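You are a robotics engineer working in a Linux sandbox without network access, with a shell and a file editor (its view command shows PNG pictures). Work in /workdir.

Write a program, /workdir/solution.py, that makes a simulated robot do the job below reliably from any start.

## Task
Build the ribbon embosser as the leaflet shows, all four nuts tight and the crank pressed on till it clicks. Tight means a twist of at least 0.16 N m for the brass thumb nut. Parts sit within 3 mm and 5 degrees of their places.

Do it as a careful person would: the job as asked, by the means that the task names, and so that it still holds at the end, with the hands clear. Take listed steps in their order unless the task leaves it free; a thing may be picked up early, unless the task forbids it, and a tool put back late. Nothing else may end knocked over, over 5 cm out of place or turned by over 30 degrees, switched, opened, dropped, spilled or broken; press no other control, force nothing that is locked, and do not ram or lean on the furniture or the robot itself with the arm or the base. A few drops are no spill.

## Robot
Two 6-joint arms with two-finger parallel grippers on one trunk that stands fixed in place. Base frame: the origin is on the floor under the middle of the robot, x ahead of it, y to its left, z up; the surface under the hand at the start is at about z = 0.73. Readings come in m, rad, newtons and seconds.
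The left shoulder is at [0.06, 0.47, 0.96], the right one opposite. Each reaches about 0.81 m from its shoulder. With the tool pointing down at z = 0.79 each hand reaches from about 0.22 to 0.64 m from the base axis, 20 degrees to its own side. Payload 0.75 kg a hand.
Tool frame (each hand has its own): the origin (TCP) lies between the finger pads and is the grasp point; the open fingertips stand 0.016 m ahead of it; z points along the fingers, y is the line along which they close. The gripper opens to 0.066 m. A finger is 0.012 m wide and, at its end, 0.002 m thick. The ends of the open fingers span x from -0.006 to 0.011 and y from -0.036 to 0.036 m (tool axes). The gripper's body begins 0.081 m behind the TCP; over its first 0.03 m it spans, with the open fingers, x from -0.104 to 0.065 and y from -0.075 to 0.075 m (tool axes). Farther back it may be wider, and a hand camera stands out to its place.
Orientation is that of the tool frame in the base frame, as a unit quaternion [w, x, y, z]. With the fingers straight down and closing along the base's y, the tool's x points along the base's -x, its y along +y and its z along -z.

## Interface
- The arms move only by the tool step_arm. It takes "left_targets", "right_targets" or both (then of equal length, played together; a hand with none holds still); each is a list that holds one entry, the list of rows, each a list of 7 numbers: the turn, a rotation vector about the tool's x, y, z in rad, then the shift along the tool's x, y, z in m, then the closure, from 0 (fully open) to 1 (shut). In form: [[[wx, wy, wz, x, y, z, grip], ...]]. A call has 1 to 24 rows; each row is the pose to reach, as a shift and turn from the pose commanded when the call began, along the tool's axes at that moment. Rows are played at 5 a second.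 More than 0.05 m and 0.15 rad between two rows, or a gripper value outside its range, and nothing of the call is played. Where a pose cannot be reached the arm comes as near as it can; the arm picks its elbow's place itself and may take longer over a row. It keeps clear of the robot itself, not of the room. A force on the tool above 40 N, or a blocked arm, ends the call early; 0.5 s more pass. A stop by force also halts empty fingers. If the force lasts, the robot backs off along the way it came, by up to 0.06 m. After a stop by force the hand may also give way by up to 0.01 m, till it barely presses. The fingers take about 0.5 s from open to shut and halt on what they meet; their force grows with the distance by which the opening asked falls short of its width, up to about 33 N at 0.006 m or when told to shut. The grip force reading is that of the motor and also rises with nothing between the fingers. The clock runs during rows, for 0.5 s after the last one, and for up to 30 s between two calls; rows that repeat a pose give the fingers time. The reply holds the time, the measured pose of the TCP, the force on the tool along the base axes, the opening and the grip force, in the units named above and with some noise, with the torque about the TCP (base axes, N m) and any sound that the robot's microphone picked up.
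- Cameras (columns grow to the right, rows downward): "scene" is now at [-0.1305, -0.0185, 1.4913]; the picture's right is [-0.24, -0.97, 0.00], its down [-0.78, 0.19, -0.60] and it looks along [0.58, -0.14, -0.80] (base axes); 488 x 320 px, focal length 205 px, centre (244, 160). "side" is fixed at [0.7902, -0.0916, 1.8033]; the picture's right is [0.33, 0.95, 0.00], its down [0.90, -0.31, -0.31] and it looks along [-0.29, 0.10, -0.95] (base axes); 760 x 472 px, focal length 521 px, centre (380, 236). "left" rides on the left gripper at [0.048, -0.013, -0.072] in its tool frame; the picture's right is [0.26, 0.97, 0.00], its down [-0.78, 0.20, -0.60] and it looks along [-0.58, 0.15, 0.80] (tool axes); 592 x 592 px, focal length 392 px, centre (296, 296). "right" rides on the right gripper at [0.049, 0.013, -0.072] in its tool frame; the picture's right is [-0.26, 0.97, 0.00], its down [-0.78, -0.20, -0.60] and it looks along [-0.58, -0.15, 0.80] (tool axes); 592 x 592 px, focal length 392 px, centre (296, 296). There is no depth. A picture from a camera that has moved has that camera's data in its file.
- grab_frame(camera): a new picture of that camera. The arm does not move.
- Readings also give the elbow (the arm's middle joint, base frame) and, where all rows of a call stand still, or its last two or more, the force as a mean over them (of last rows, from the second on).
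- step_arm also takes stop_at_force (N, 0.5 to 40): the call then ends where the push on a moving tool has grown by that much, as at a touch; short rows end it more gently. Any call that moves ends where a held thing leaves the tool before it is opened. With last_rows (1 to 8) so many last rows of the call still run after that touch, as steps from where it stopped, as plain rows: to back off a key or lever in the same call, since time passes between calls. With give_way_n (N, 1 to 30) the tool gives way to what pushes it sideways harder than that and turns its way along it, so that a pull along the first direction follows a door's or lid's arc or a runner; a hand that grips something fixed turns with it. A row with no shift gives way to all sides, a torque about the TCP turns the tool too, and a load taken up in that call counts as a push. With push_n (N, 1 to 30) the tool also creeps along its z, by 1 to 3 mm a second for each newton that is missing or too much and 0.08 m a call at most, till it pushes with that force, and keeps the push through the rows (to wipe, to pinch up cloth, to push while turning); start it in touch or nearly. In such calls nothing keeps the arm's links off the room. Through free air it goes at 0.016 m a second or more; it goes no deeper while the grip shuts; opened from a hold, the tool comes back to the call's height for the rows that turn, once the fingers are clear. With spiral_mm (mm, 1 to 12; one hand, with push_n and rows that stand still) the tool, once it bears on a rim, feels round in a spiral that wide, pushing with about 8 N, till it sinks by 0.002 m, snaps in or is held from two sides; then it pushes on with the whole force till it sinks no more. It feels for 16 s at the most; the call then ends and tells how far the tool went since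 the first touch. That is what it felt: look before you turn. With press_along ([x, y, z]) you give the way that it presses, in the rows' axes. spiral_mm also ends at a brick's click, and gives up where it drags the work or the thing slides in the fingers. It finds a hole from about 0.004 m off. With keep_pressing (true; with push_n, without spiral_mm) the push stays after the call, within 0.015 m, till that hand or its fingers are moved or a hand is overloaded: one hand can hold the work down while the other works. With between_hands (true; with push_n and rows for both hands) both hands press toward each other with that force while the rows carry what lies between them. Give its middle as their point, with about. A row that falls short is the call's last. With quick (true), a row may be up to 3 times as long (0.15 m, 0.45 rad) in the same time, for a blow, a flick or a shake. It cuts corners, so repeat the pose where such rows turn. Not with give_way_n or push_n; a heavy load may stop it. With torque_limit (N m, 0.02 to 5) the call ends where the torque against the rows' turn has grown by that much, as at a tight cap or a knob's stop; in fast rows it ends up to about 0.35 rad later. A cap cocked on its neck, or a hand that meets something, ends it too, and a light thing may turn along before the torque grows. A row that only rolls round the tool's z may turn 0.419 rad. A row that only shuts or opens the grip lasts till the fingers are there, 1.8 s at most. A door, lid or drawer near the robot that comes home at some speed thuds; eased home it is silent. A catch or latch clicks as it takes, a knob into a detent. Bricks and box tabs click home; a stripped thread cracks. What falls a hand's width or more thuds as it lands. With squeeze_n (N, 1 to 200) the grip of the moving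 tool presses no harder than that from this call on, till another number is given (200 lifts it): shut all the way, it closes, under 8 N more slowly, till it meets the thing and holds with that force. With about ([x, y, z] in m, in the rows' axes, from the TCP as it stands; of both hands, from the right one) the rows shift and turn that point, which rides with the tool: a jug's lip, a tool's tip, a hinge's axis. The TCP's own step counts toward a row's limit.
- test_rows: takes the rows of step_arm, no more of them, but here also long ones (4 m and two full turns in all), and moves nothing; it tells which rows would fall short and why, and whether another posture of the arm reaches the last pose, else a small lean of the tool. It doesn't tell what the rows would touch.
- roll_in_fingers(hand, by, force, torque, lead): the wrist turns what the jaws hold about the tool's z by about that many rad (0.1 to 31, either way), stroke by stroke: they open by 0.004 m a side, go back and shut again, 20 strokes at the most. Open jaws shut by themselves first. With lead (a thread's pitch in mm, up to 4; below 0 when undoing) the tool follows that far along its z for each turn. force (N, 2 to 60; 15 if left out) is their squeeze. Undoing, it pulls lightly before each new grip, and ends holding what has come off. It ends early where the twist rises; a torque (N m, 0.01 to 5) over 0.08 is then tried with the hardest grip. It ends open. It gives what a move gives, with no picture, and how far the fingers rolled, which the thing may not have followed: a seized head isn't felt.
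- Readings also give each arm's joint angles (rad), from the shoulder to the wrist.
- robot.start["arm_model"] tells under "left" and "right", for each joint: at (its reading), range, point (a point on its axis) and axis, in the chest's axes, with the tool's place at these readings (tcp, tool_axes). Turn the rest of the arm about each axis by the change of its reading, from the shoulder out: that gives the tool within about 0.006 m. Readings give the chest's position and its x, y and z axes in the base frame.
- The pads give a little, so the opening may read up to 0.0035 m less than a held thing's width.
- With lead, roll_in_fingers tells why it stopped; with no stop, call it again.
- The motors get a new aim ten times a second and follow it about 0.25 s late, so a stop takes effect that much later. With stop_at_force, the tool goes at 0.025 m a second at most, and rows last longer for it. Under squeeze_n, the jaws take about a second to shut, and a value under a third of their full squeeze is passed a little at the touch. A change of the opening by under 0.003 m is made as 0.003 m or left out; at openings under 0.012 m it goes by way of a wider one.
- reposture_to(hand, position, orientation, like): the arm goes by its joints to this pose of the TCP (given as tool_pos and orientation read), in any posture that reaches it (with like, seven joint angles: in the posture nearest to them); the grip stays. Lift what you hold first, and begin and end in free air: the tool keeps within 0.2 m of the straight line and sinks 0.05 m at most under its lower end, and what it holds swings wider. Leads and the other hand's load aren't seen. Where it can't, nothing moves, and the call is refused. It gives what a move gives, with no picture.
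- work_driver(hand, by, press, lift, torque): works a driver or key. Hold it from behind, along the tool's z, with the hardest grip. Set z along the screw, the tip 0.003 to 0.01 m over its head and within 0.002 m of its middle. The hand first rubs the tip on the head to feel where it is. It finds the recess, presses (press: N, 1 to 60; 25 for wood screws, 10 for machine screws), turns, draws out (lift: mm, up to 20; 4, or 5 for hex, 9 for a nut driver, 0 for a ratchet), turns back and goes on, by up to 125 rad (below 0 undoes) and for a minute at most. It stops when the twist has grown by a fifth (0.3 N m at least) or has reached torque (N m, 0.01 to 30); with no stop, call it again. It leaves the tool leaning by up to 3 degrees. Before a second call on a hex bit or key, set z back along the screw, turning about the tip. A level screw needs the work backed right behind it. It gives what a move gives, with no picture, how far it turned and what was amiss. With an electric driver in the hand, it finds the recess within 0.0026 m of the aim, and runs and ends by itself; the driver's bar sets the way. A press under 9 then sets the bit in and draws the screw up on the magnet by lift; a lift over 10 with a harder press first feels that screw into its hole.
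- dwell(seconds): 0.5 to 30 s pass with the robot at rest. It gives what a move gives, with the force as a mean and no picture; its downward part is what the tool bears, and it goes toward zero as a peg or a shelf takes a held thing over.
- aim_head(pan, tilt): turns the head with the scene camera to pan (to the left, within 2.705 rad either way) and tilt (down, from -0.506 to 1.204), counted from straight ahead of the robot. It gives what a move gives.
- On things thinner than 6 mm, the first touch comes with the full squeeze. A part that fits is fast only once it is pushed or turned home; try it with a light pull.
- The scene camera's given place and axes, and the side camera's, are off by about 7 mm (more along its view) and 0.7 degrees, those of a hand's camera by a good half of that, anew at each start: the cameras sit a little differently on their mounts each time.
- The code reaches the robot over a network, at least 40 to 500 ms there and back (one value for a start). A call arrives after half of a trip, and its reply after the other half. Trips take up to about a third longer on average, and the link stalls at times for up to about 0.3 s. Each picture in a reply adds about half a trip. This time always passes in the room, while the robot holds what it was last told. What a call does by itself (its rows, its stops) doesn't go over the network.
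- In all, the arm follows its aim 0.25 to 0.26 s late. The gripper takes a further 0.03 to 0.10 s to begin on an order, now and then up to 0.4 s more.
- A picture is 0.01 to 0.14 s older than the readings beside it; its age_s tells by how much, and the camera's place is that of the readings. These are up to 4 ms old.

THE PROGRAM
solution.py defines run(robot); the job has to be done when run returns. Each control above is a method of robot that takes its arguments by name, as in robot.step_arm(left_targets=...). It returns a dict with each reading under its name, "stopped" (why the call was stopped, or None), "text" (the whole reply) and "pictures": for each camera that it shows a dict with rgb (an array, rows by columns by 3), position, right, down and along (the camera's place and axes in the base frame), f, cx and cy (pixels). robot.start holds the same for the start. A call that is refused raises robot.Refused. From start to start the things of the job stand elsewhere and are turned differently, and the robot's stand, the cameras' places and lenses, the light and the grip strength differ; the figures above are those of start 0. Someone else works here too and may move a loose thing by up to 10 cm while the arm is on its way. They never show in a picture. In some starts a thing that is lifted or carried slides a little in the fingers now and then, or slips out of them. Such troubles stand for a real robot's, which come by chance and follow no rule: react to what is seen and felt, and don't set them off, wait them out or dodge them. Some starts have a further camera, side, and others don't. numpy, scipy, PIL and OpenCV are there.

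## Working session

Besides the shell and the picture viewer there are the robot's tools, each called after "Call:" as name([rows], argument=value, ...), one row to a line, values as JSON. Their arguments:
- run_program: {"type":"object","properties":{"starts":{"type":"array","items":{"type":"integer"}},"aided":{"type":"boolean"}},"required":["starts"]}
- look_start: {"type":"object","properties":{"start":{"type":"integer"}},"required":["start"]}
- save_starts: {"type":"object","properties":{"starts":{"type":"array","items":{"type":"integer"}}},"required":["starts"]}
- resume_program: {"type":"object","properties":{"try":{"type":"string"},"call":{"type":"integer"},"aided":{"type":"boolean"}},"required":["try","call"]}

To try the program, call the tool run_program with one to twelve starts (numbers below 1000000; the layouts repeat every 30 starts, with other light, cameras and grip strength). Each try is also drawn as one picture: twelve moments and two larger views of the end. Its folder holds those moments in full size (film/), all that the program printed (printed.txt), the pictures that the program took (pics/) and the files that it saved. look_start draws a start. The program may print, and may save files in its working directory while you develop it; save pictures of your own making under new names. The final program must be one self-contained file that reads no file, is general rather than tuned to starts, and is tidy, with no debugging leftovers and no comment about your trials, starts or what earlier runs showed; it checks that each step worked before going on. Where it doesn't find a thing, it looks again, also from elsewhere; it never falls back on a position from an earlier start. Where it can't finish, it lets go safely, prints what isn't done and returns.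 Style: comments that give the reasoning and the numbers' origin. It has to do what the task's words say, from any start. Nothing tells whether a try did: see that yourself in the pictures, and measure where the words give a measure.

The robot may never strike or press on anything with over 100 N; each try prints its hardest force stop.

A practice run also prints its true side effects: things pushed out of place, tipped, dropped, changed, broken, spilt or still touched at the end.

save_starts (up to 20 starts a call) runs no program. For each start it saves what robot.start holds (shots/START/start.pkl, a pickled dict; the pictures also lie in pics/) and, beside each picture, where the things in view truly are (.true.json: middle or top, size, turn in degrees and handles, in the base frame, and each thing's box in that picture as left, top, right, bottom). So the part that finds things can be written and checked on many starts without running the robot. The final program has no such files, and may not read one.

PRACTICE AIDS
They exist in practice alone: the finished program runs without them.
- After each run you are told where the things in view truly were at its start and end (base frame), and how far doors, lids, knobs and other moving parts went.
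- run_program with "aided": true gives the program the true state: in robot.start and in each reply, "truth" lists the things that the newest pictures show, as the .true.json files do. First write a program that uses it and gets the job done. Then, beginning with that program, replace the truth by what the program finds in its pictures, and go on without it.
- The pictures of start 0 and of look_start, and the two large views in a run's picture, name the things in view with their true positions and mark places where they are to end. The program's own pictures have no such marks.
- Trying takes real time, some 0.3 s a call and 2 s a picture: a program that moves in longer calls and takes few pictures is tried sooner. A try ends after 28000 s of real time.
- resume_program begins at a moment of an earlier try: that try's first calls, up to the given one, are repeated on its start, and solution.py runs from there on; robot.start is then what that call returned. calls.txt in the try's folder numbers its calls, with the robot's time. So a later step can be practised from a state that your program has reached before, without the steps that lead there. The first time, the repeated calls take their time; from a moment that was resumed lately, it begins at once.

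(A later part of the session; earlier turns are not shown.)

```bash
cd /workdir; cat src/f_arm.py
```

```text
# ---------------------------------------------------------------- the arms
# Joints: waist, shoulder, elbow, forearm roll, wrist pitch, wrist roll. Lengths and ranges are those
# of robot.start["arm_model"], the ranges less a margin for the commands' lead.

UPPER_ARM, FOREARM, HAND = np.array([0.0595, 0, 0.3]), 0.3, 0.1998
LOWEST = np.array([-3.0, -1.7, 0.45, -2.95, 0.15, -2.98])      # short of a straight elbow and wrist
HIGHEST = np.array([3.0, 1.22, 3.0, 2.95, 2.1, 2.98])
FAST, SLOW, GENTLE = 35 * MM, 10 * MM, 3 * MM                   # a row's length, at five rows a second
STIFFNESS = np.array([65, 240, 240, 50, 50, 8.0])             # N m / rad, from torque readings against lag


class Trouble(Exception):
    """Something didn't go as planned; whoever catches this looks again and tries anew."""


class Stopped(Trouble):
    """The robot ended a move early."""


def strain(q):
    """A cost for postures near the ends of the joints' ranges, infinite beyond them."""
    room = np.minimum(q - LOWEST, HIGHEST - q)
    cost = (np.clip(1 - room / [0.2, 0.1, 0.35, 0.3, 0.35, 0.2], 0, 1) ** 2).sum(-1)
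    return np.where((room >= 0).all(-1), cost, np.inf)


class Arm:
    """Poses are where the tool truly is: the readings with the calibrated errors taken out."""

    def __init__(self, robot, side):
        self.robot, self.side, self.sign = robot, side, 1 if side == "left" else -1
        chest = pose(robot.start["chest position"], np.array(robot.start["chest axes"]).T)
        self.shoulder = chest @ pose(robot.start["arm_model"][side]["point"][1])
        self.errors = np.zeros(12)          # offsets of the six joints, then a twist of the fingers
        self.mount = from_twist(np.array(CAMERA_MOUNTS[side]))
        self.trim = np.zeros((2, 6))        # what has been learnt about sag and friction, see lead
        self.push = np.zeros(6)             # where each command stands in its joint's play, -1 to 1
        self.opening, self.last_view = FULL_OPENING, None
        self.held, self.taken_at = None, None       # a thing with its pose in the hand; the tool's pose at the grasp
        self.clicked = False                # whether a click was heard since this was last reset
        self.read(robot.start)
        self.origin = self.command = self.aim = self.q      # rows count from the origin
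        self.adrift = False                 # whether a stop has made the origin unsure
        self.stated_mount = inv(self.by_readings(self.q)) @ View(robot.start["pictures"][side]).given

    def by_readings(self, q):
        q = np.moveaxis(q, -1, 0)
        return (self.shoulder @ spins(2, q[0]) @ spins(1, q[1]) @ pose(UPPER_ARM) @ spins(1, q[2]) @ pose(FOREARM * Z)
                @ spins(2, q[3]) @ spins(1, q[4]) @ spins(2, q[5]) @ pose(HAND * Z))

    def readings_for(self, T):
        """The joint readings for a pose, elbow up; out of reach, the elbow comes out straight."""
        T = inv(self.shoulder) @ T
        x, y, z = np.moveaxis(T[..., :3, 3] - HAND * T[..., :3, 2], -1, 0)
        upper, kink = np.linalg.norm(UPPER_ARM), np.arctan2(UPPER_ARM[0], UPPER_ARM[2])
        bend = np.arccos(np.clip((x * x + y * y + z * z - upper ** 2 - FOREARM ** 2) / (2 * upper * FOREARM), -1, 1))
        waist = np.arctan2(y, x)
        lean = np.arctan2(np.hypot(x, y), z) - np.arctan2(FOREARM * np.sin(bend), upper + FOREARM * np.cos(bend))
        W = spins(1, -lean - bend) @ spins(2, -waist) @ T
        return np.stack([waist, lean - kink, bend + kink, np.arctan2(W[..., 1, 2], W[..., 0, 2]),
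                         np.arccos(np.clip(W[..., 2, 2], -1, 1)), np.arctan2(W[..., 2, 1], -W[..., 2, 0])], -1)

    def tool(self, q, errors=None):
        errors = self.errors if errors is None else errors
        return self.by_readings(q + errors[:6]) @ from_twist(errors[6:])

    def joints(self, T):
        q = self.readings_for(T @ inv(from_twist(self.errors[6:]))) - self.errors[:6]
        q[..., 2] -= 1.0 * (q[..., 2] + self.errors[2] < 0.2)         # keep what is out of reach out of range
        return (q + np.pi) % (2 * np.pi) - np.pi

    @property
    def pose(self):
        return self.tool(self.q)

    def bearing(self, point):
        """The direction in which the shoulder sees a point."""
        toward = point - self.shoulder[:3, 3]
        return np.arctan2(toward[..., 1], toward[..., 0])

    def solids(self):
        """The hand's body, its fingers, and what they hold, with their poses."""
        T = self.pose
        return [(BODY, T), (fingers(self.width), T)] + ([(self.held[0].kind.solid, T @ self.held[1])] if self.held else [])

    def read(self, reply):
        # The position is read more finely than the joints, and these more finely than the quaternion.
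        q = np.array(reply[self.side + "_joint angles"])[[0, 1, 3, 4, 5, 6]]
        q[[0, 3, 5]] *= -self.sign
        self.q = self.readings_for(pose(reply[self.side + "_tool_pos"], self.by_readings(q)[:3, :3]))
        self.width = reply[self.side + "_gripper_width"]
        self.reply = reply
        self.clicked |= any(sound in reply.get("text", "") for sound in ("click", "snap"))

    def reposture(self, q):
        """Goes to a posture by an absolute command, from which the relative ones then count."""
        T = self.by_readings(q)
        like = np.insert(q * np.where(np.isin(range(6), (0, 3, 5)), -self.sign, 1), 2, 0)
        self.read(self.robot.reposture_to(hand=self.side, position=T[:3, 3].tolist(), like=like.tolist(),
                                          orientation=np.roll(Rotation.from_matrix(T[:3, :3]).as_quat(), 1).tolist()))
        self.origin = self.command = self.aim = q
        self.adrift = False

    def divided(self, path, step, angle):
        """A joint path with points put in, so that the tool moves and turns no more than that between two."""
        fine = [path[0]]
        for a, b in zip(path, path[1:]):
            poses = self.by_readings(np.linspace(a, b, 5))
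            moves = np.array([apart(A, B) for A, B in zip(poses, poses[1:])]).max(0) * 4
            fine += list(np.linspace(a, b, int(np.ceil(max(moves[0] / step, moves[1] / angle, 1))) + 1)[1:])
        return np.array(fine)

    def play(self, commands, **options):
        """Sends joint commands as rows."""
        commands = self.divided([self.origin, *np.minimum(commands, HIGHEST + [0.05, 0, 0.1, 0.1, 0.09, 0.07])], 0.047, 0.14)[1:]
        grip = float(np.clip(1 - self.opening / FULL_OPENING, 0, 1))
        for k in range(0, len(commands), 24):
            rows = [[*to_twist(T).tolist(), grip] for T in inv(self.by_readings(self.origin)) @ self.by_readings(commands[k:k + 24])]
            self.read(self.robot.step_arm(**{self.side + "_targets": [rows]}, **options))
            self.origin = self.command = commands[k:k + 24][-1]
            if self.reply["stopped"] or "out of reach" in self.reply["text"]:
                self.origin = self.aim = self.q         # the robot now counts from where it is
                self.command, self.adrift = self.q + self.lead(self.q)[0], True
                raise Stopped("the %s arm: %s" % (self.side, self.reply["stopped"] or "out of reach"))

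    def lead(self, q):
        """What a command must add to a joint angle against sag, and against friction while it grows.

        Both were measured by moving the joints to and fro; the shoulder's grow with the reach.
        """
        reach = 0.306 * np.sin(q[1] + 0.196) + FOREARM * np.sin(q[1] + q[2])
        sag = [0, -37 * reach, -8.5 * np.sin(q[1] + q[2]), 6.5 * np.sin(q[3]) * np.sin(q[4]), 0, 0]
        lead = np.array([sag, [3.0, 4 + 24 * reach, 7.5, 3.0, 3.5, 3.0]]) * 1e-3 + self.trim
        if self.held and self.held[0].kind.weight:
            lead[0] += self.slopes(q)[:, 2] * self.held[0].kind.weight / STIFFNESS
        return lead

    def follow(self, *legs, free=True, wait=0, **options):
        """Moves along joint paths, each given with the length of its rows, after waiting so many rows for the fingers.

        Friction acts like play in each joint, so the command leads in the direction of travel.
        What is still missing at the end of a move in free air goes to improve the lead.
        """
        commands, last = [self.command] * wait, self.q
        for path, step in legs:
            for q in self.divided([last, *path], step, 4 * step)[1:]:
                self.push = np.clip(self.push + (q - last) / 0.002, -1, 1)
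                sag, friction = self.lead(q)
                commands.append(q + sag + self.push * friction)
                last = q
        self.aim = last
        self.play(commands + commands[-1:] * (len(commands) > 2), **options)
        if free:
            rest = np.clip(self.aim - self.q, -0.012, 0.012)
            limits = np.array([[6, 30, 25, 8, 12, 6], [1.5, 6, 4, 1.5, 2, 1.5]]) * 1e-3
            self.trim = np.clip(self.trim + [0.55 * rest, 0.15 * self.push * rest], -limits, limits)

    def line(self, T, start=None):
        """The joint path that takes the tool straight to a pose."""
        start = self.pose if start is None else start
        distance, angle = apart(start, T)
        shares = np.linspace(0, 1, int(max(distance / (8 * MM), angle / 0.06)) + 2)
        path = self.joints(np.array([between(start, T, share) for share in shares]))
        if (path < LOWEST - 0.06).any() or (path > HIGHEST + 0.02).any() or np.abs(np.diff(path, axis=0)).max() > 0.6:
            raise Trouble("a straight move would leave the %s arm's reach" % self.side)
        return path[1:]

    def reach(self, T):
        """Goes the last short way to a pose, and makes up for what it misses."""
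        self.follow((self.line(T), GENTLE * 1.5), free=False)
        if apart(self.pose, T)[0] > 1.5 * MM:
            self.follow((self.line(T), GENTLE), free=False)

    def draw_back(self):
        """Takes the fingers away from what they were at, slowly at first."""
        near = self.pose @ pose(-15 * MM * Z)
        far = self.joints(self.pose @ pose(-APPROACH * Z))
        self.follow((self.line(near), GENTLE * 1.5), ([far] if strain(far) < np.inf else [], SLOW), free=not self.adrift)

    def slopes(self, q):
        """How fast the fingertips shift and turn with each joint: six rows of six."""
        T, moved = self.tool(q), self.tool(q + 1e-5 * np.eye(6))
        turns = Rotation.from_matrix(moved[:, :3, :3] @ T[:3, :3].T).as_rotvec()
        return np.c_[apply(moved, TIP[None])[:, 0] - apply(T, TIP), turns] / 1e-5

    def leaning(self, T, force, torque=(0, 0, 0), rows=4):
        """Commands under which the fingertips, held back at a pose, come to exert a force and a torque.

        Merely aiming beyond the pose would also push sideways, since the joints yield unequally.
        """
        self.aim = self.joints(T)
        bend = self.slopes(self.aim) @ np.r_[force, torque] / STIFFNESS
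        sag, friction = self.lead(self.aim)
        self.push = np.clip(bend / friction, -1, 1)
        return list(np.linspace(self.command, self.aim + sag + self.push * friction + bend, rows + 1)[1:])

    def press(self, T, force, torque=(0, 0, 0)):
        self.play(self.leaning(T, force, torque))

    def grip(self, opening, squeeze=200):
        """Opens the fingers that far, or shuts them with 0; a squeeze of 200 N stands for all they have."""
        self.opening = opening
        self.play([self.command] * 2, squeeze_n=squeeze)

    def look(self):
        """A picture from the hand, with the calibrated pose of the camera and the fingers masked."""
        view = View(self.robot.grab_frame(camera=self.side)["pictures"][self.side])
        self.q = view.q = self.readings_for(view.given @ inv(self.stated_mount))
        view.camera = self.pose @ self.mount
        view.hand = fingers(self.width), self.pose
        view.free = 1.0 - cv2.dilate(view.cover(*view.hand), np.ones((7, 7))).astype(np.float32)
        self.last_view = view
        return view
```

```bash
cd /workdir; cat src/i_plan.py
```

```text
# ---------------------------------------------------------------- choosing arms and grips
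# Most seats can only be reached with the hand leaning, and some parts lie on their sides or beyond
# the reach of the arm that has to fit them. So a part may be set down on the way and gripped anew.

APPROACH = 55 * MM          # the empty hand comes and goes along its fingers, from this far
GAPS = (20 * MM, 13 * MM, 7 * MM)   # how much wider than a part the fingers open, where there is room
STOPOVER_COST = 2.0


class Station:
    """A pose at which a part is taken or left; way leads from there into free air.

    The part may be turned from that pose by the slack, about each axis, if the hand needs it.
    """

    def __init__(self, T, way, cost=0.0, drop=0.0, slack=0.0):
        self.pose, self.way, self.cost, self.drop, self.slack = T, way, cost, drop, slack

    def variants(self):
        turns = np.array(list(itertools.product((0, -1, 1), repeat=3)))[:27 if self.slack else 1]
        return [Station(self.pose @ turn(v * self.slack), self.way, self.cost + 0.2 * np.abs(v) @ [0.5, 1, 1]) for v in turns]


def reach_costs(arm, grips, station):
    """For each grip: how hard it is for the arm to work at a station; infinite if it can't."""
    tools = station.pose @ grips
    costs = np.full(tools.shape[:-2], np.inf)
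    wrists = tools[..., :3, 3] - HAND * tools[..., :3, 2]
    hopeful = (tools[..., 2, 2] < -0.1) & (np.linalg.norm(wrists - arm.shoulder[:3, 3], axis=-1) < 0.61)
    tools = tools[hopeful]
    q = arm.joints(np.array([tools, tools @ pose(-APPROACH * Z), pose(station.way) @ tools]))
    smooth = np.abs(q - q[0]).max((0, 2)) < 0.9
    # An upright hand is the surest, and a leaning one sees more with its camera on top.
    costs[hopeful] = (np.where(smooth, 2.5 * strain(q).max(0), np.inf) + 0.8 * (1 + tools[:, 2, 2])
                      + 0.15 * np.maximum(-tools[:, 2, 0], 0))
    return costs


def approach(tools):
    return tools[..., None, :, :] @ np.array([pose(-back * Z) for back in APPROACH * np.linspace(0, 1, 7) ** 1.5])


def squeeze_costs(relief, tools, width, station):
    """For each tool pose: a cost for little room round the hand at a station, infinite for none.

    The fingers' inner faces need no margin, for the part between them guides them.
    """
    loaded = np.array([pose(share * station.way) for share in np.linspace(0, 1, 8) ** 1.5]) @ tools[:, None]
    costs = 0.3 * (relief.room(approach(tools), finger_points(min(width + GAPS[1], FULL_OPENING)), 0).min(1) < 0)
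    for path, opening in ((approach(tools), width + GAPS[2]), (loaded, width + 3 * MM)):
        points = finger_points(opening)
        room = relief.room(path, points, 0).min(1)
        costs += np.where((room > 0) & (relief.room(path, BODY_POINTS, 1).min(1) > 0), 0, np.inf)
        costs += 0.15 * np.clip(1 - room / (3 * MM), 0, 1) + 0.2 * (relief.room(path, BODY_POINTS, 2).min(1) < 0)
        costs += 0.25 * (relief.room(path, points[points[:, 2] < 5 * MM], 1).min(1) < 0)
    return costs


def lift_off(kind, T, cost=0.0, way=None):
    return Station(T, (10 * MM + 0.15 * kind.radius) * Z if way is None else way, cost)


def stopovers(frame, relief, thing, count=150):
    """Free places for a part to rest, upright or as it lies, chiefly between the two arms.

    They are on the mat's near half, for the far one has the cradles of the rollers and tables.
    """
    kind = thing.kind
    x, y, yaw = np.array(list(itertools.product(range(MAT[0] + 25, -55, 15), range(MAT[2] + 25, MAT[3] - 20, 20),
                                                np.arange(0, 360, 15) * DEG))).T
    poses = spins(2, yaw)
    poses[:, :3, 3] = np.c_[x, y, np.full(len(x), MAT_TOP)] * MM
    poses = frame @ poses
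    order = np.argsort(np.abs(poses[:, 1, 3]) + poses[:, 0, 3] / 2 + 0.2 * np.random.default_rng(0).random(len(x)))
    lying = np.argmax([(kind.symmetries[:, :3, :3] @ rest[2, :3] @ thing.pose[2, :3]).max() for rest in kind.rests])
    stops, level = [], apply(frame, MAT_TOP * MM * Z)[2]
    for rest in {0, lying}:
        places = poses[order[:4000]] @ kind.rests[rest]
        points = apply(places, kind.points)
        free = (np.abs(relief.at(points) - level) < 2 * MM) & (relief.at(points, relief.grown[2]) < level + 14 * MM)
        stops += [lift_off(kind, T, 1.0 * (rest > 0)) for T in places[free.all(1)][:count // (3 if rest else 1)]]
    return stops


def plan(arms, relief, thing, goals, stops=(), direct=True):
    """The cheapest chain of moves that takes a thing to one of the goals, by a stop unless it may go direct.

    Returns its cost and its first move: (arm, grip's number, symmetry's number, where to). Room is
    costly to check, so it is only checked for chains that would otherwise be the best.
    """
    kind = thing.kind
    stations = [lift_off(kind, thing.pose, way=thing.way_out), *stops, *goals]
    first_goal = 1 + len(stops)
    first_reach = len(stations) if direct else first_goal
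    variants = np.array([[reach_costs(arm, kind.grips, station) for arm in arms] for station in stations], np.float32)
    costs = variants.min(-1) + (kind.grip_costs + thing.setbacks) / 2        # by station, arm and grip
    costs[first_goal:, :, ~kind.firm] = np.inf
    fees, checked = np.array([station.cost for station in stations]), {}
    while True:
        to_go = np.array([np.inf] * first_goal + [0] * len(goals))
        for _ in range(3):
            arrive = costs + (to_go + fees)[:, None, None]
            arrive[0] = np.inf
            leave = (costs[:first_goal] + arrive.min(0)).reshape(first_goal, -1)
            leave[0] = (costs[0] + arrive[:first_reach].min(0)).ravel()
            to_go[:first_goal] = leave.min(1) + STOPOVER_COST
        if not np.isfinite(to_go[0]):
            return np.inf, None
        chain, here = [], 0
        while here < first_goal:
            a, g = np.unravel_index(leave[here].argmin(), costs.shape[1:])
            chain += [(here, a, g), (int(arrive[:None if here else first_reach, a, g].argmin()), a, g)]
            here = chain[-1][0]
        unchecked = [key for key in chain if key not in checked]
        if not unchecked:
            _, a, g = chain[0]
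            return to_go[0] - STOPOVER_COST, (arms[a], g, checked[chain[0]], stations[chain[1][0]])
        for key in unchecked:
            station, g, own = stations[key[0]], key[2], variants[key]
            possible = np.isfinite(own)
            before = own.min()
            own[possible] += squeeze_costs(relief, station.pose @ kind.grips[g, possible], kind.widths[g], station)
            checked[key] = own.argmin()
            costs[key] += own.min() - before


def destination(arm, relief, stations, width):
    """The best of the stations for what the arm holds, as it holds it: (station, the part's pose there)."""
    thing, in_hand = arm.held
    grips = thing.kind.symmetries @ inv(in_hand)
    places = [(station, variant) for station in stations for variant in station.variants()]
    costs = np.array([reach_costs(arm, grips, variant) + variant.cost for _, variant in places])
    best = np.inf, None, None
    for k in np.argsort(costs, axis=None):
        (station, variant), symmetry = places[k // len(grips)], k % len(grips)
        if costs.flat[k] >= best[0]:
            break
        cost = costs.flat[k] + squeeze_costs(relief, variant.pose @ grips[[symmetry]], width, variant)[0]
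        if cost < best[0]:
            best = cost, station, variant.pose @ thing.kind.symmetries[symmetry]
    return best[1:]


def widest_opening(relief, tool, width):
    """How far the fingers may open round a part of that width."""
    for gap in GAPS:
        opening = min(width + gap, FULL_OPENING)
        if relief.room(approach(tool), finger_points(opening), 0).min() > 1 * MM:
            break
    return opening
```

```bash
cd /workdir; cat src/g_room.py src/k_handling.py
```

```text
# ---------------------------------------------------------------- obstacles and routes

class Relief:
    """The height of everything, on a millimetre grid, grown by each of several margins."""

    MARGINS = (1, 5, 12, 20)
    CORNER, SHAPE = np.array([-0.1, -0.8]), (1600, 1100)
    DECK_FRONT, DECK_TOP = 0.2, 0.835       # the robot's own deck, as the scene and side cameras show it

    def __init__(self, floor, solids):
        height = np.full(self.SHAPE, floor / MM, np.float32)
        height[:, :int((self.DECK_FRONT - self.CORNER[0]) / MM)] = self.DECK_TOP / MM
        triangles = np.concatenate([np.zeros((0, 3, 3))] + [apply(T, s.triangles) for s, T in solids])
        triangles = triangles[np.cross(triangles[:, 1] - triangles[:, 0], triangles[:, 2] - triangles[:, 0])[:, 2] > 1e-9]
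        tops = triangles[..., 2].max(1) / MM
        cells = ((triangles[..., :2] - self.CORNER) / MM * 8).round().astype(np.int32)
        for k in np.argsort(tops):
            cv2.fillConvexPoly(height, cells[k], float(tops[k]), shift=3)
        self.floor, self.height = floor, height
        self.grown = [cv2.dilate(height, np.ones((2 * m + 1, 2 * m + 1))) + m for m in self.MARGINS]

    def at(self, points, heights=None):
        cells = np.clip((points[..., :2] - self.CORNER) / MM + 0.5, 0, np.array(self.SHAPE[::-1]) - 1).astype(np.int32)
        return (self.height if heights is None else heights).take(cells[..., 1] * self.SHAPE[1] + cells[..., 0]) * MM

    def room(self, tools, points, level):
        """For each tool pose, the least height of the points over the relief grown by that level's margin."""
        points = apply(tools, points)
        return (points[..., 2] - self.at(points, self.grown[level])).min(-1)

    def clear(self, tools, points, level):
        """Which poses keep these points clear by that level's margin, and the hand's body by the next."""
        return (self.room(tools, points, level) > 0) & (self.room(tools, BODY_POINTS, level + 1) > 0)


CRUISE = 40 * MM        # over the table: above the pegs of the mat's cradles, which the relief lacks


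def route(arm, relief, goal, points):
    """Three legs that lead to the goal: out of the near things, across, and in again.

    The ways out draw back along the fingers or rise straight up, and then raise the whole arm at
    the shoulder, which is never out of reach. points are the fingers and what they hold.
    """
    def clear(path, level):
        tools = arm.tool(arm.divided(path, (4 + 5 * level) * MM, 0.03 + 0.03 * level)[1:])
        return relief.clear(tools, points, level).all() and (level < 2 or apply(tools, points)[..., 2].min() > relief.floor + CRUISE)

    def ways_out(q, needs_must=False):
        ways = []
        for back, rise in ((0, 0), (0.03, 0), (0.07, 0), (0, 0.04), (0, 0.08), (0.02, 0.05)):
            drawn = arm.joints(pose(rise * Z) @ arm.tool(q) @ pose(-back * Z))
            if back + rise and (np.abs(drawn - q).max() > 1 or strain(drawn) == np.inf):
                continue
            for lift in (0, 0.06, 0.14, 0.25, 0.4, 0.6):
                path = [q, drawn, drawn - [0, lift, 0, 0, 0, 0]]
                if clear(path[-1:] * 2, 2):
                    if clear(path, 0):
                        ways.append((back + rise + 0.6 * lift + (0 if clear(path, 1) else 0.3), path))
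                    elif needs_must:    # a hand that is already hard by something leaves the way it came
                        ways.append((10 - 10 * (rise if arm.held else back) + lift, path))
        return ways

    for (_, out), (_, into) in sorted(itertools.product(ways_out(arm.q, True), ways_out(goal)), key=lambda w: w[0][0] + w[1][0]):
        if clear([out[-1], into[-1]], 2):
            return (out[1:], 2 * SLOW), (into[-1:], FAST), (into[-2::-1], 1.5 * SLOW)
    raise Trouble("no free way for the %s arm" % arm.side)


# ---------------------------------------------------------------- taking and leaving parts

class Handler(Surveyor):
    def refit(self, view, thing, shift, angle):
        """Corrects the pose of a lying thing from a close picture."""
        prior = lying_prior(self.frame, thing.kind, thing.pose, shift, angle)
        fit = find(view, thing.kind.solid, thing.pose, prior, self.neighbours(thing))
        if fit.score < 0.27:
            raise Trouble("the %s is no longer where it was" % thing.kind.name)
        thing.pose = fit.pose

    def check_hold(self, arm, view, doubts=(((1.5, 0.4, 1.5), 0.4), ((3, 0.6, 3), (2, 8, 1.5))), others=()):
        """Corrects the held part's pose in the hand. False if too little of it is in sight for that.

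        It may have slid, or swung round the closing line: doubts gives the mm and degrees to expect
        in each case. A swing is hard to see from some sides, so it is believed only if it fits clearly better.
        """
        thing, in_hand = arm.held
        solid, tips = Solid.joined([(thing.kind.solid, pose(-TIP) @ in_hand)]), arm.pose @ pose(TIP)
        thing.pose = arm.pose @ in_hand
        fits = [find(view, solid, tips, spread(np.eye(4), np.array(shift) * MM, np.array(angle) * DEG),
                     [*self.neighbours(thing), *others]) for shift, angle in doubts]
        fit = fits[1] if fits[1].score > 1.15 * fits[0].score else fits[0]
        in_sight = fit.count >= 40
        if (in_sight and fit.score < 0.27) or arm.width < EMPTY:
            raise Trouble("the %s isn't seen in the fingers" % thing.kind.name)
        if in_sight:
            thing.pose = fit.pose @ pose(-TIP) @ in_hand
            arm.held = thing, inv(arm.pose) @ thing.pose
        return in_sight

    def take(self, arm, thing, number, symmetry):
        kind = thing.kind
        grip, width = kind.grips[number, symmetry], kind.widths[number]
        thing.setbacks[number] += 0.3
        self.park(self.other(arm))
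        arm.opening = widest_opening(self.relief([thing]), thing.pose @ grip, width)
        self.travel(arm, arm.joints(thing.pose @ grip @ pose(-APPROACH * Z)))
        for back, shift, angle in ((25 * MM, 4 * MM, 6 * DEG), (10 * MM, 1.5 * MM, 2 * DEG)):
            self.refit(arm.look(), thing, shift, angle)
            arm.follow((arm.line(thing.pose @ grip @ pose(-back * Z)), SLOW))
        arm.reach(thing.pose @ grip)
        # Shutting centres the part between the fingers and turns it parallel to them.
        off = to_twist(inv(arm.pose) @ thing.pose @ grip) * [1, 1, 0, 1, 0, 1]
        arm.held, arm.taken_at = (thing, from_twist(off) @ inv(grip)), arm.pose
        arm.grip(0)
        if not max(width - 5 * MM, EMPTY) < arm.width < width + 2.5 * MM:
            raise Trouble("the fingers didn't shut on the %s as they should" % kind.name)
        arm.follow((arm.line(pose(lift_off(kind, thing.pose, way=thing.way_out).way) @ arm.pose), GENTLE * 1.5), free=False)
        if thing.way_out is not None:
            arm.taken_at, thing.way_out = None, None
        self.check_hold(arm, arm.look())

    def bring(self, arm, T, step=GENTLE * 1.5, free=True):
        """Moves the held part straight to a pose. Returns what is still missing to there."""
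        arm.follow((arm.line(T @ inv(arm.held[1])), step), free=free)
        return T[:3, 3] - (arm.pose @ arm.held[1])[:3, 3]

    def sidestep(self, arm):
        """How far the open hand had best move along its x before it draws back, lest a finger hook under a nut."""
        obstacles = cKDTree(np.concatenate([apply(T, solid.points) for solid, T in [(FRAME, self.frame)] + self.placed()]))
        steps, points = np.array([0, -3, 3, -6, 6]) * MM, finger_points(arm.width)
        paths = approach(arm.pose @ np.array([pose(step * X) for step in steps]))[:, :4]
        room = np.minimum(obstacles.query(apply(paths, points), distance_upper_bound=6 * MM)[0], 6 * MM)
        lack = np.maximum(np.where(points[:, 2] < 0, 6 * MM, 2.5 * MM) - room, 0)
        return steps[np.argmin(lack.max(-1).mean(1) + 0.15 * np.abs(steps))]

    def withdraw(self, arm):
        step = self.sidestep(arm)
        if step:
            arm.follow((arm.line(arm.pose @ pose(step * X)), GENTLE), free=False)
        arm.draw_back()

    def let_go(self, arm):
        thing, in_hand = arm.held
        thing.pose = arm.pose @ in_hand
        arm.grip(widest_opening(self.relief(), arm.pose, arm.width + 1 * MM))
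        arm.held = None
        self.withdraw(arm)

    def set_down(self, arm, T):
        thing = arm.held[0]
        self.check_hold(arm, arm.look())
        self.bring(arm, pose(5 * MM * Z) @ T)
        self.bring(arm, pose(-2 * MM * Z) @ T, GENTLE, free=False)
        self.let_go(arm)
        thing.pose, thing.setbacks = T, 0 * thing.setbacks

    def put_back(self, arm):
        """Returns what the hand holds to where it was taken, a place that is sure to suit the grip."""
        thing = arm.held[0]
        if arm.taken_at is None:        # it came out of its seat
            relief = self.relief()
            station, T = destination(arm, relief, stopovers(self.frame, relief, thing), arm.width)
            if station is None:
                raise Trouble("there is no place to put the %s down" % thing.kind.name)
            arm.taken_at = T @ inv(arm.held[1])
        if apart(arm.pose, arm.taken_at)[0] > 30 * MM:
            self.travel(arm, arm.joints(pose(lift_off(thing.kind, thing.pose).way) @ arm.taken_at))
        arm.follow((arm.line(arm.taken_at), GENTLE), free=False)
        self.let_go(arm)

    def choose(self, kind, goals):
        """The loose part of a kind that is easiest to bring to one of the goals, and the first move for it."""
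        plans = []
        for detours in (False, True):
            for thing in [t for t in self.loose(kind) if t.way_out is not None] or self.loose(kind):
                # One that leans on the mat's edge sits askew in the fingers, so it is laid flat first.
                relief, direct = self.relief([thing]), not at_edge(self.frame, kind, thing.pose)
                stops = stopovers(self.frame, relief, thing) if detours else ()
                cost, move = plan(self.arms, relief, thing, goals, stops, direct)
                if move is not None:
                    plans.append((cost, thing, *move))
            if plans and min(p[0] for p in plans) < STOPOVER_COST + 0.5:
                break
        if not plans:
            raise Trouble("no %s is to be had" % kind.name)
        return min(plans, key=lambda p: p[0])[1:]

    def fetch(self, kind, goals):
        """Brings a part before one of the goals: (the arm that holds it, that goal, its pose there)."""
        for _ in range(5):
            thing, arm, number, symmetry, station = self.choose(kind, goals)
            self.busy_with = thing
            self.take(arm, thing, number, symmetry)
            station, T = destination(arm, self.relief(), goals if station in goals else [station], kind.widths[number])
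            if station is None:
                raise Trouble("the %s sits too far askew in the fingers" % kind.name)
            self.travel(arm, arm.joints(pose(station.way) @ T @ inv(arm.held[1])))
            if station in goals:
                return arm, station, T
            self.set_down(arm, T)
        raise Trouble("the %s gets no nearer to its seat" % kind.name)

    def empty_hands(self):
        """After a mishap: puts back what is held, and gets both hands out of the way."""
        for arm in self.arms:
            if arm.held:
                arm.grip(0)
            if arm.held and arm.width < EMPTY:
                arm.held[0].pose, arm.held = arm.pose @ arm.held[1], None
            elif arm.held:
                self.put_back(arm)
            elif arm.opening == 0 and arm.width > EMPTY:        # shut on a part that is in the frame
                arm.grip(min(arm.width + GAPS[1], FULL_OPENING))
                self.withdraw(arm)
            elif arm.adrift and self.sidestep(arm):             # caught on something
                self.withdraw(arm)
        for arm in self.arms:
            self.park(arm)
```

```bash
cd /workdir; cat src/l_seats.py src/z_run.py
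```

```text
# ---------------------------------------------------------------- seating parts

HOVER = 14 * MM         # a part is lined up this far short of its seat's mouth
POKES = np.array([(0, 0), (0, 0), (0, 0), (1, 0), (-1, 0), (0, 1), (0, -1), (0, 0), (1, 1), (-1, -1), (1, -1), (-1, 1)]) * 1.1 * MM


class Seat:
    """Where a part belongs in the frame.

    It comes in along -axis and meets the mouth depth mm before it is home. Where the fingers can't
    follow it so far, it is let go one of the drops short of home, or turned: see releases, which
    are (drop in mm, turn, cost).
    """

    def __init__(self, kind, name, place, depth, drops=(0,), releases=(), axis=Z, axes=None, slack=0):
        self.kind, self.name, self.pose = kind, name, pose(np.array(place) * MM, axes)
        self.depth, self.axis, self.slack = depth * MM, axis, slack * DEG
        self.releases = [*((drop, np.eye(4), drop / 25) for drop in drops), *releases]

    def takes(self, T):
        """Whether a part at that pose in the frame is home: the task's 3 mm and 5 degrees, and less along the way in."""
        own_axis = self.axis @ self.pose[:3, :3]
        centre = own_axis * (self.kind.middle @ own_axis)
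        off, lean = apply(T, centre) - apply(self.pose, centre), np.linalg.norm(swing(T[:3, :3] @ own_axis, self.axis))
        return abs(off @ self.axis) < 2.2 * MM and np.linalg.norm(off) < 3 * MM and lean < 5 * DEG

    def stations(self, frame):
        axis = frame[:3, :3] @ self.axis
        return [Station(pose(drop * MM * axis) @ frame @ self.pose @ twist, (self.depth + HOVER - drop * MM) * axis,
                        cost, drop * MM, self.slack) for drop, twist, cost in self.releases]


def table_tilts(outward):
    """Leaning by these angles, a foot finds its socket corner first, and the fingers have room at the end of their reach."""
    return [(4.5, turn(x * DEG * X) @ turn(outward * 6 * DEG * Y), abs(x) / 25) for x in (-6, 6, -11, 11, -16, 16)]


RAIL = np.array([0, -36, 43]) * MM          # on the outer face of a feed table's right rail
RAIL_TOUCHES = np.array([turn(-pitch * DEG * X, RAIL) @ tool         # shut fingertips against that face
                         for pitch, x, angle in itertools.product(range(16, 41, 6), (-22, -14, 0, 14, 22), range(-36, 37, 3))
                         for tool, *_ in pinches(RAIL / MM + x * X, Z, 0, Y, [angle], -4.9 * abs(np.sin(angle * DEG)))])
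PEG = 12 * MM               # a spring meets its peg this far from home
TOUCHES = combined(spins(2, SPINS), np.array([      # for pushing along -z, with the fingertips' leading corners abreast of the origin
    tool for lean in range(0, 51, 10) for tool, *_ in pinches(
        (-4.9 * min(lean / 20, 1) * np.cos(lean * DEG), 0, 4.9 * np.sin(lean * DEG)), Y, 0, -Z, [lean])]))
SIDES = (("left", POST_Y), ("right", -POST_Y))
SEATS = [*(Seat(WHITE, side + " white bearing", (0, y, SLOT_FLOOR), 83, (0, 10, 20)) for side, y in SIDES),
         Seat(PLAIN, "black roller", (0, 0, 38.5), 74, (0, 3)),
         *(Seat(BLACK, side + " black bearing", (0, y, 38.8), 69, (0, 8, 16)) for side, y in SIDES),
         Seat(BRASS, "brass roller", (0, 0, 72.4), 40, (0, 3)),
         *(Seat(BLUE, side + " blue bearing", (0, y, 72.8), 35, (0, 5, 10, 16)) for side, y in SIDES),
         *(Seat(SPRING, side + " spring", (0, y, 87), 21, (6,)) for side, y in SIDES),
         *(Seat(BAR, side + " bridge bar", (0, y, POST_TOP), 23.3, (0, 6)) for side, y in SIDES),
         *(Seat(NUT, "%s %s nut" % (end, side), (x, y, 119), 12.1, (4.5,)) for side, y in SIDES
           for end, x in (("far", STUD_X), ("near", -STUD_X))),
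         *(Seat(TRAY, end + " feed table", (i * SOCKET_X, 0, SOCKET_FLOOR), 11.5, (), table_tilts(i), slack=2)
           for end, i in (("far", 1), ("near", -1))),
         Seat(CRANK, "crank", (0, -98.4, 72.4), 18.3, (), [(1, turn(-a * DEG * Y), a / 200) for a in range(50, 141, 10)],
              -Y, turn(90 * DEG * Y)[:3, :3])]


def bear_down(arm, tool, axis, forces, enough):
    """Pushes the hand against an axis towards a pose, harder step by step, till it is low enough. Returns its height then."""
    def height():
        return (arm.pose - tool)[:3, 3] @ axis

    for force in forces:
        if height() > enough:
            arm.press(pose(height() * axis) @ tool, -force * axis)
    reached = height()
    arm.press(arm.pose, 0 * axis)
    return reached


class Fitter(Handler):
    """In these methods home is the part's pose in the frame, and heights count from there along the seat's axis."""

    def line_up(self, arm, seat, home, height):
        """Brings the held part to that height, and returns the frame as seen from there."""
        view = arm.look()
        self.check_hold(arm, view)
        frame = self.frame_as_seen(arm, view, seat.pose[:3, 3] + seat.depth * seat.axis)
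        self.bring(arm, frame @ pose(height * seat.axis) @ home)
        return frame

    def enter(self, arm, seat, home):
        """Gets the held part into the mouth of its seat. Returns the frame as seen from there.

        Each move ends up to a millimetre or so aside, which is about what the chamfers forgive. So
        the part is tried lightly, lest it turn in the fingers, and if it lands on the rim, anew.
        """
        across = np.array([X, np.cross(seat.axis, X)])
        self.line_up(arm, seat, home, seat.depth + 9 * MM)
        for aside in POKES:
            frame = self.line_up(arm, seat, home, seat.depth + 5 * MM)
            axis, mouth = frame[:3, :3] @ seat.axis, frame @ pose(aside @ across + seat.depth * seat.axis) @ home
            for _ in range(3):
                if np.linalg.norm(np.cross(self.bring(arm, pose(3 * MM * axis) @ mouth, GENTLE), axis)) < 0.7 * MM:
                    break
            self.bring(arm, pose(-4.5 * MM * axis) @ mouth, GENTLE, free=False)
            for force in (2.5, 5, None):
                if (mouth - arm.pose @ arm.held[1])[:3, 3] @ axis > 3.3 * MM:
                    return frame
                if force:
                    arm.press(arm.pose, -force * axis)
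            self.bring(arm, pose(11 * MM * axis) @ mouth, free=False)
        raise Trouble("the %s doesn't go in" % seat.name)

    def insert(self, arm, seat, home, drop):
        """Slides the held part into its seat, till it is drop short of home."""
        end = drop if drop else -2 * MM
        frame = self.enter(arm, seat, home)
        axis = frame[:3, :3] @ seat.axis
        for height in [*np.arange(seat.depth - 14 * MM, end + 5 * MM, -18 * MM), end]:
            before = arm.pose
            short = -self.bring(arm, frame @ pose(height * seat.axis) @ home, GENTLE, free=False) @ axis
            if short > 7 * MM and (before - arm.pose)[:3, 3] @ axis < 2 * MM:
                raise Trouble("the %s sticks on its way in" % seat.name)

    def watch(self, watcher, arm, seat):
        """Corrects the held part's pose by the other hand's picture. Returns its pose in the frame."""
        view = watcher.look()
        view.camera = self.frame @ inv(self.frame_as_seen(watcher, view, seat.pose[:3, 3])) @ view.camera
        if not self.check_hold(arm, view, ((1.2, 1.2), (2, (3, 7, 3))), arm.solids()[1:2]):
            raise Trouble("the %s isn't seen from the other side" % seat.kind.name)
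        return inv(self.frame) @ arm.held[0].pose

    def plant(self, arm, seat, home, drop):
        """Sets a feed table's foot into its socket, watched by the other hand, for the plate hides the foot.

        The leaning foot comes down off centre, so that its lowest corner is sure to get in, and
        then slides into that corner of the socket.
        """
        watcher, thing = self.other(arm), arm.held[0]
        self.check_hold(arm, arm.look())
        self.look_at(watcher, apply(self.frame, seat.pose[:3, 3] + 30 * MM * Z), 0.16, 50 * DEG, 0, alone=False,
                     shown=apply(self.frame @ pose(seat.depth * Z) @ home, thing.kind.points[::3]))
        lean = home[:3, 2] * [1, 1, 0]
        corner, touch = np.sign(lean), seat.depth + np.abs(lean) @ [10 * MM, 15 * MM, 0]
        goal, bias = home, np.zeros(3)

        def move(aside, height):
            self.bring(arm, self.frame @ pose(bias + aside * MM * corner + height * Z) @ goal, GENTLE, free=height > touch)

        for away in (1.2, 1.2, 0.5, 2.0, 0.5, 1.2):
            for height in (touch + 6 * MM, touch + 3 * MM):
                # Turning the hand costs reach, so the part keeps what it is turned amiss, up to the slack.
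                amiss = to_twist(inv(home) @ self.watch(watcher, arm, seat))[:3]
                goal = home @ turn(np.clip(amiss, -seat.slack / 2, seat.slack / 2))
                move(-away, height)
            move(-away, touch - 3.5 * MM)
            move(0.3, seat.depth - 3 * MM)
            move(-0.5, drop - 0.5 * MM)
            off = self.watch(watcher, arm, seat)[:3, 3] - home[:3, 3]
            if off[2] < touch - 6.8 * MM and np.abs(off[:2]).max() < 3 * MM:        # no rim is under the foot
                break
            move(0, touch + 7 * MM)
            bias = np.clip(bias - 0.6 * off * [1, 1, 0], -2.5 * MM, 2.5 * MM)
        else:
            raise Trouble("the %s doesn't go in" % seat.name)
        # From 8 degrees on it may stay wedged, so the loosened lower finger tips it back, on a lever of 45 mm.
        toward_hand = -home[1, 2] * np.sign(arm.pose[1, 2])
        if toward_hand > 8 * DEG:
            arm.grip(arm.width + 5 * MM)
            arm.follow((arm.line(pose((2 * MM + 45 * MM * (toward_hand - 6 * DEG)) * Z) @ arm.pose), GENTLE), free=False)

    def poise(self, thing, touches, stations, opening):
        """Brings empty fingers before the easiest of some pushes on a thing. Returns the arm and its pose at the push's end.

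        touches are tool poses on the thing, and the stations are where it is to be pushed to.
        """
        relief, options = self.relief([thing]), []
        for arm, station in itertools.product(self.arms, stations):
            costs = reach_costs(arm, touches, station)
            for tool, cost in zip(station.pose @ touches[costs < np.inf], costs[costs < np.inf]):
                options.append((cost + squeeze_costs(relief, tool[None], opening, station)[0], arm, tool, station.way))
        cost, arm, tool, way = min(options, key=lambda option: option[0], default=(np.inf, None, None, None))
        if not np.isfinite(cost):
            raise Trouble("neither hand gets at the %s" % thing.kind.name)
        self.park(self.other(arm))
        arm.opening = opening
        self.travel(arm, arm.joints(pose(way) @ tool))
        arm.reach(pose(way) @ tool)
        return arm, tool

    def rock(self, thing, seat):
        """Frees a feed table that has wedged leaning in its socket. Returns the arm that did so.

        Shut fingers push the lower rail from the side, or the higher from above; part of the way will do.
        """
        stations = []
        for symmetry in TRAY.symmetries:
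            now, freed = thing.pose @ symmetry, between(thing.pose, self.frame @ seat.pose, 0.6) @ symmetry
            end, start = np.array([(0, 2, 0), (0, -6, 0)] if now[2, 1] > 0 else [(0, 12, 5), (0, 12, 15)]) * MM
            stations.append(Station(freed @ pose(end), apply(now, RAIL + start) - apply(freed, RAIL + end)))
        arm, tool = self.poise(thing, RAIL_TOUCHES, stations, 0)
        before = arm.pose
        arm.follow((arm.line(tool), GENTLE), free=False)
        arm.follow((arm.line(before, tool), SLOW))
        return arm

    def start_on_peg(self, arm, seat, home, drop):
        """Pushes the held spring far enough onto its tight peg to stay there; leaning fingers get no farther between the posts."""
        self.line_up(arm, seat, home, seat.depth + 6 * MM)
        frame = self.line_up(arm, seat, home, seat.depth)
        axis, goal = frame[:3, :3] @ seat.axis, frame @ home @ inv(arm.held[1])
        self.bring(arm, frame @ pose((PEG - 2 * MM) * seat.axis) @ home, GENTLE, free=False)
        if bear_down(arm, goal, axis, (3, 6, 9, 12), drop) > PEG - 2.5 * MM:
            raise Trouble("the %s doesn't find its peg" % seat.name)

    def tamp(self, thing, seat, firmly=False):
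        """Pushes a spring home with a fingertip on either side of its bore. Returns the arm that did so."""
        top = Station(self.frame @ seat.pose @ pose(19.8 * MM * Z), (PEG + 8 * MM) * Z)
        arm, tool = self.poise(thing, TOUCHES, [top], 8 * MM)
        frame = self.frame_as_seen(arm, arm.look(), seat.pose[:3, 3] + seat.depth * Z)
        tool, axis = frame @ inv(self.frame) @ tool, frame[:3, 2]
        arm.reach(pose(PEG * axis) @ tool)
        with contextlib.suppress(Stopped):      # friction adds to the force read, which may then pass the robot's limit
            arm.follow((arm.line(tool), GENTLE), free=False)
            bear_down(arm, tool, axis, (9, 14, 18, 22), -4 * MM if firmly else -0.5 * MM)
        arm.follow((arm.line(pose(top.way) @ tool), SLOW), free=False)
        return arm

    def sight_in_seat(self, arm, view, thing, seat, highest):
        """The fit of a part somewhere on its way into a seat; its pose is given in the frame."""
        frame = self.frame_as_seen(arm, view, seat.pose[:3, 3])
        others, angles = self.neighbours(thing, frame), np.array([2, 8 if seat.kind is CRANK else 2, 2]) * DEG
        guesses = [frame @ pose(height * seat.axis) @ seat.pose for height in np.arange(0, highest + 1 * MM, 4 * MM)]
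        if seat.kind is TRAY:       # or leaning as far as the socket lets it
            guesses += [frame @ seat.pose @ from_twist(np.array([x * DEG, y * DEG, 0, 0, 0, 3 * MM]))
                        for x, y in itertools.product((-15, -8, 0, 8, 15), (-6, 0, 6))]
        if seat.kind is CRANK:      # or drooping as far as its loose bore lets it
            guesses += [T @ turn(6 * DEG * Z, 13 * MM * Y) for T in guesses]
        fit = max((find(view, thing.kind.solid, T, spread(T, 1.5 * MM, angles, frame[:3, :3]), others) for T in guesses),
                  key=lambda fit: (fit.score - 0.2) * np.sqrt(fit.count))
        fit.pose = inv(frame) @ fit.pose
        return fit

    def inspect(self, arm, thing, seat, highest):
        """Looks for a part in its seat, up to some height, from several sides if need be.

        Returns its pose in the frame, or None. The frame's own edges make an empty seat score up to 0.44.
        """
        best = None
        for heading in (None, 0, 0.7, -0.7):
            thing.pose = self.frame @ seat.pose
            view = arm.look() if heading is None else self.look_at(arm, thing.middle, 0.15, 45 * DEG, heading)
            fit = self.sight_in_seat(arm, view, thing, seat, highest)
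            if fit.score > 0.47 and fit.count > 60:
                if seat.takes(fit.pose):
                    return fit.pose
                best = fit if best is None or fit.score > best.score else best
        return best and best.pose


# ---------------------------------------------------------------- the job

ATTEMPTS = 7


class Builder(Cranker):
    def nearer_arm(self, seat):
        return self.arms[int(seat.pose[1, 3] <= 0)]

    def put_in(self, seat):
        """Fetches a part and lets go of it in its seat. Returns the arm that sees it best, and how high it may have stuck."""
        arm, station, T = self.fetch(seat.kind, seat.stations(self.frame))
        home = pose(-station.drop * seat.axis) @ inv(self.frame) @ T
        self.arms[1].clicked = False
        try:
            if seat.kind is SPRING:
                self.start_on_peg(arm, seat, home, station.drop)
            elif seat.kind is TRAY:
                self.plant(arm, seat, home, station.drop)
            else:
                self.insert(arm, seat, home, station.drop)
            if seat.kind is CRANK:
                self.wind_down(arm)
        except Trouble:
            if arm.width > EMPTY:       # back out, the way it came
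                now, axis = arm.pose @ arm.held[1], unit(station.way)
                self.bring(arm, pose(station.way - (now - T)[:3, 3] @ axis * axis) @ now, free=False)
            raise
        self.let_go(arm)
        return self.other(arm) if seat.kind is TRAY else arm, station.drop + 8 * MM

    def finish(self, seat, arm, highest):
        """Does what is left to do for a part that is in its seat, and makes sure that it is home."""
        thing = self.busy_with
        if seat.kind is NUT:
            self.screw_down(thing, seat)
            return
        if seat.kind is CRANK:
            arm = self.arms[1]
            self.press_on(arm, thing, seat)
        if seat.kind is SPRING:
            arm = self.tamp(thing, seat)
        T = self.inspect(arm, thing, seat, highest)
        for _ in range(3):
            if seat.kind in (TRAY, SPRING) and T is not None and not seat.takes(T):
                thing.pose = self.frame @ T
                arm = self.rock(thing, seat) if seat.kind is TRAY else self.tamp(thing, seat, firmly=True)
                T = self.inspect(arm, thing, seat, highest)
        if T is None or not seat.takes(T):
            raise Trouble("the %s isn't seen home" % seat.name)
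        thing.seat = seat.pose

    def recover(self, seat):
        """After a mishap: empties the hands and finds the part again. True if it can be finished where it is."""
        self.empty_hands()
        arm, thing, near = self.nearer_arm(seat), self.busy_with, None
        self.follow_mat(arm)
        if thing is not None:
            thing.seat, thing.way_out, thing.votes, near = None, None, 0, thing.middle
            if np.linalg.norm((near - apply(self.frame, seat.pose[:3, 3]))[:2]) < 40 * MM:
                T = self.inspect(arm, thing, seat, seat.depth)
                if T is not None:
                    thing.pose = self.frame @ T
                    if seat.takes(T) or seat.kind in (SPRING, NUT, TRAY, CRANK):
                        return True
                    thing.way_out = (seat.depth + HOVER - (T - seat.pose)[:3, 3] @ seat.axis) * seat.axis
                    return False
            if thing.middle[2] > self.frame[2, 3] + thing.kind.radius:
                self.things.remove(thing)       # it has fallen
        self.busy_with = None
        self.survey(near)
        return False

    def fill(self, seat):
        """Fits one part, and starts over from what it then sees whenever something goes wrong."""
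        for attempt in range(ATTEMPTS):
            try:
                if attempt and self.recover(seat):
                    self.finish(seat, self.nearer_arm(seat), seat.depth / 2)
                else:
                    if self.frame_in_doubt:
                        self.follow_mat(min(self.arms, key=self.is_parked))
                    self.finish(seat, *self.put_in(seat))
                self.busy_with = None
                return
            except (Trouble, self.robot.Refused) as trouble:
                print("%s: %s" % (seat.name, trouble))
        raise Trouble("the %s can't be fitted" % seat.name)


def run(robot):
    builder, left = Builder(robot), list(SEATS)
    try:
        builder.get_ready()
        builder.survey()
        while left:
            builder.fill(left[0])
            del left[0]
    except (Trouble, robot.Refused) as trouble:
        print("Stopped, for %s. Not done: %s." % (trouble, ", ".join(seat.name for seat in left)))
    for _ in range(0 if builder.frame is None else 3):      # without the frame, nothing has been touched
        with contextlib.suppress(Trouble, robot.Refused):
            builder.empty_hands()
            break
    if not left:
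        print("The embosser is built.")
```

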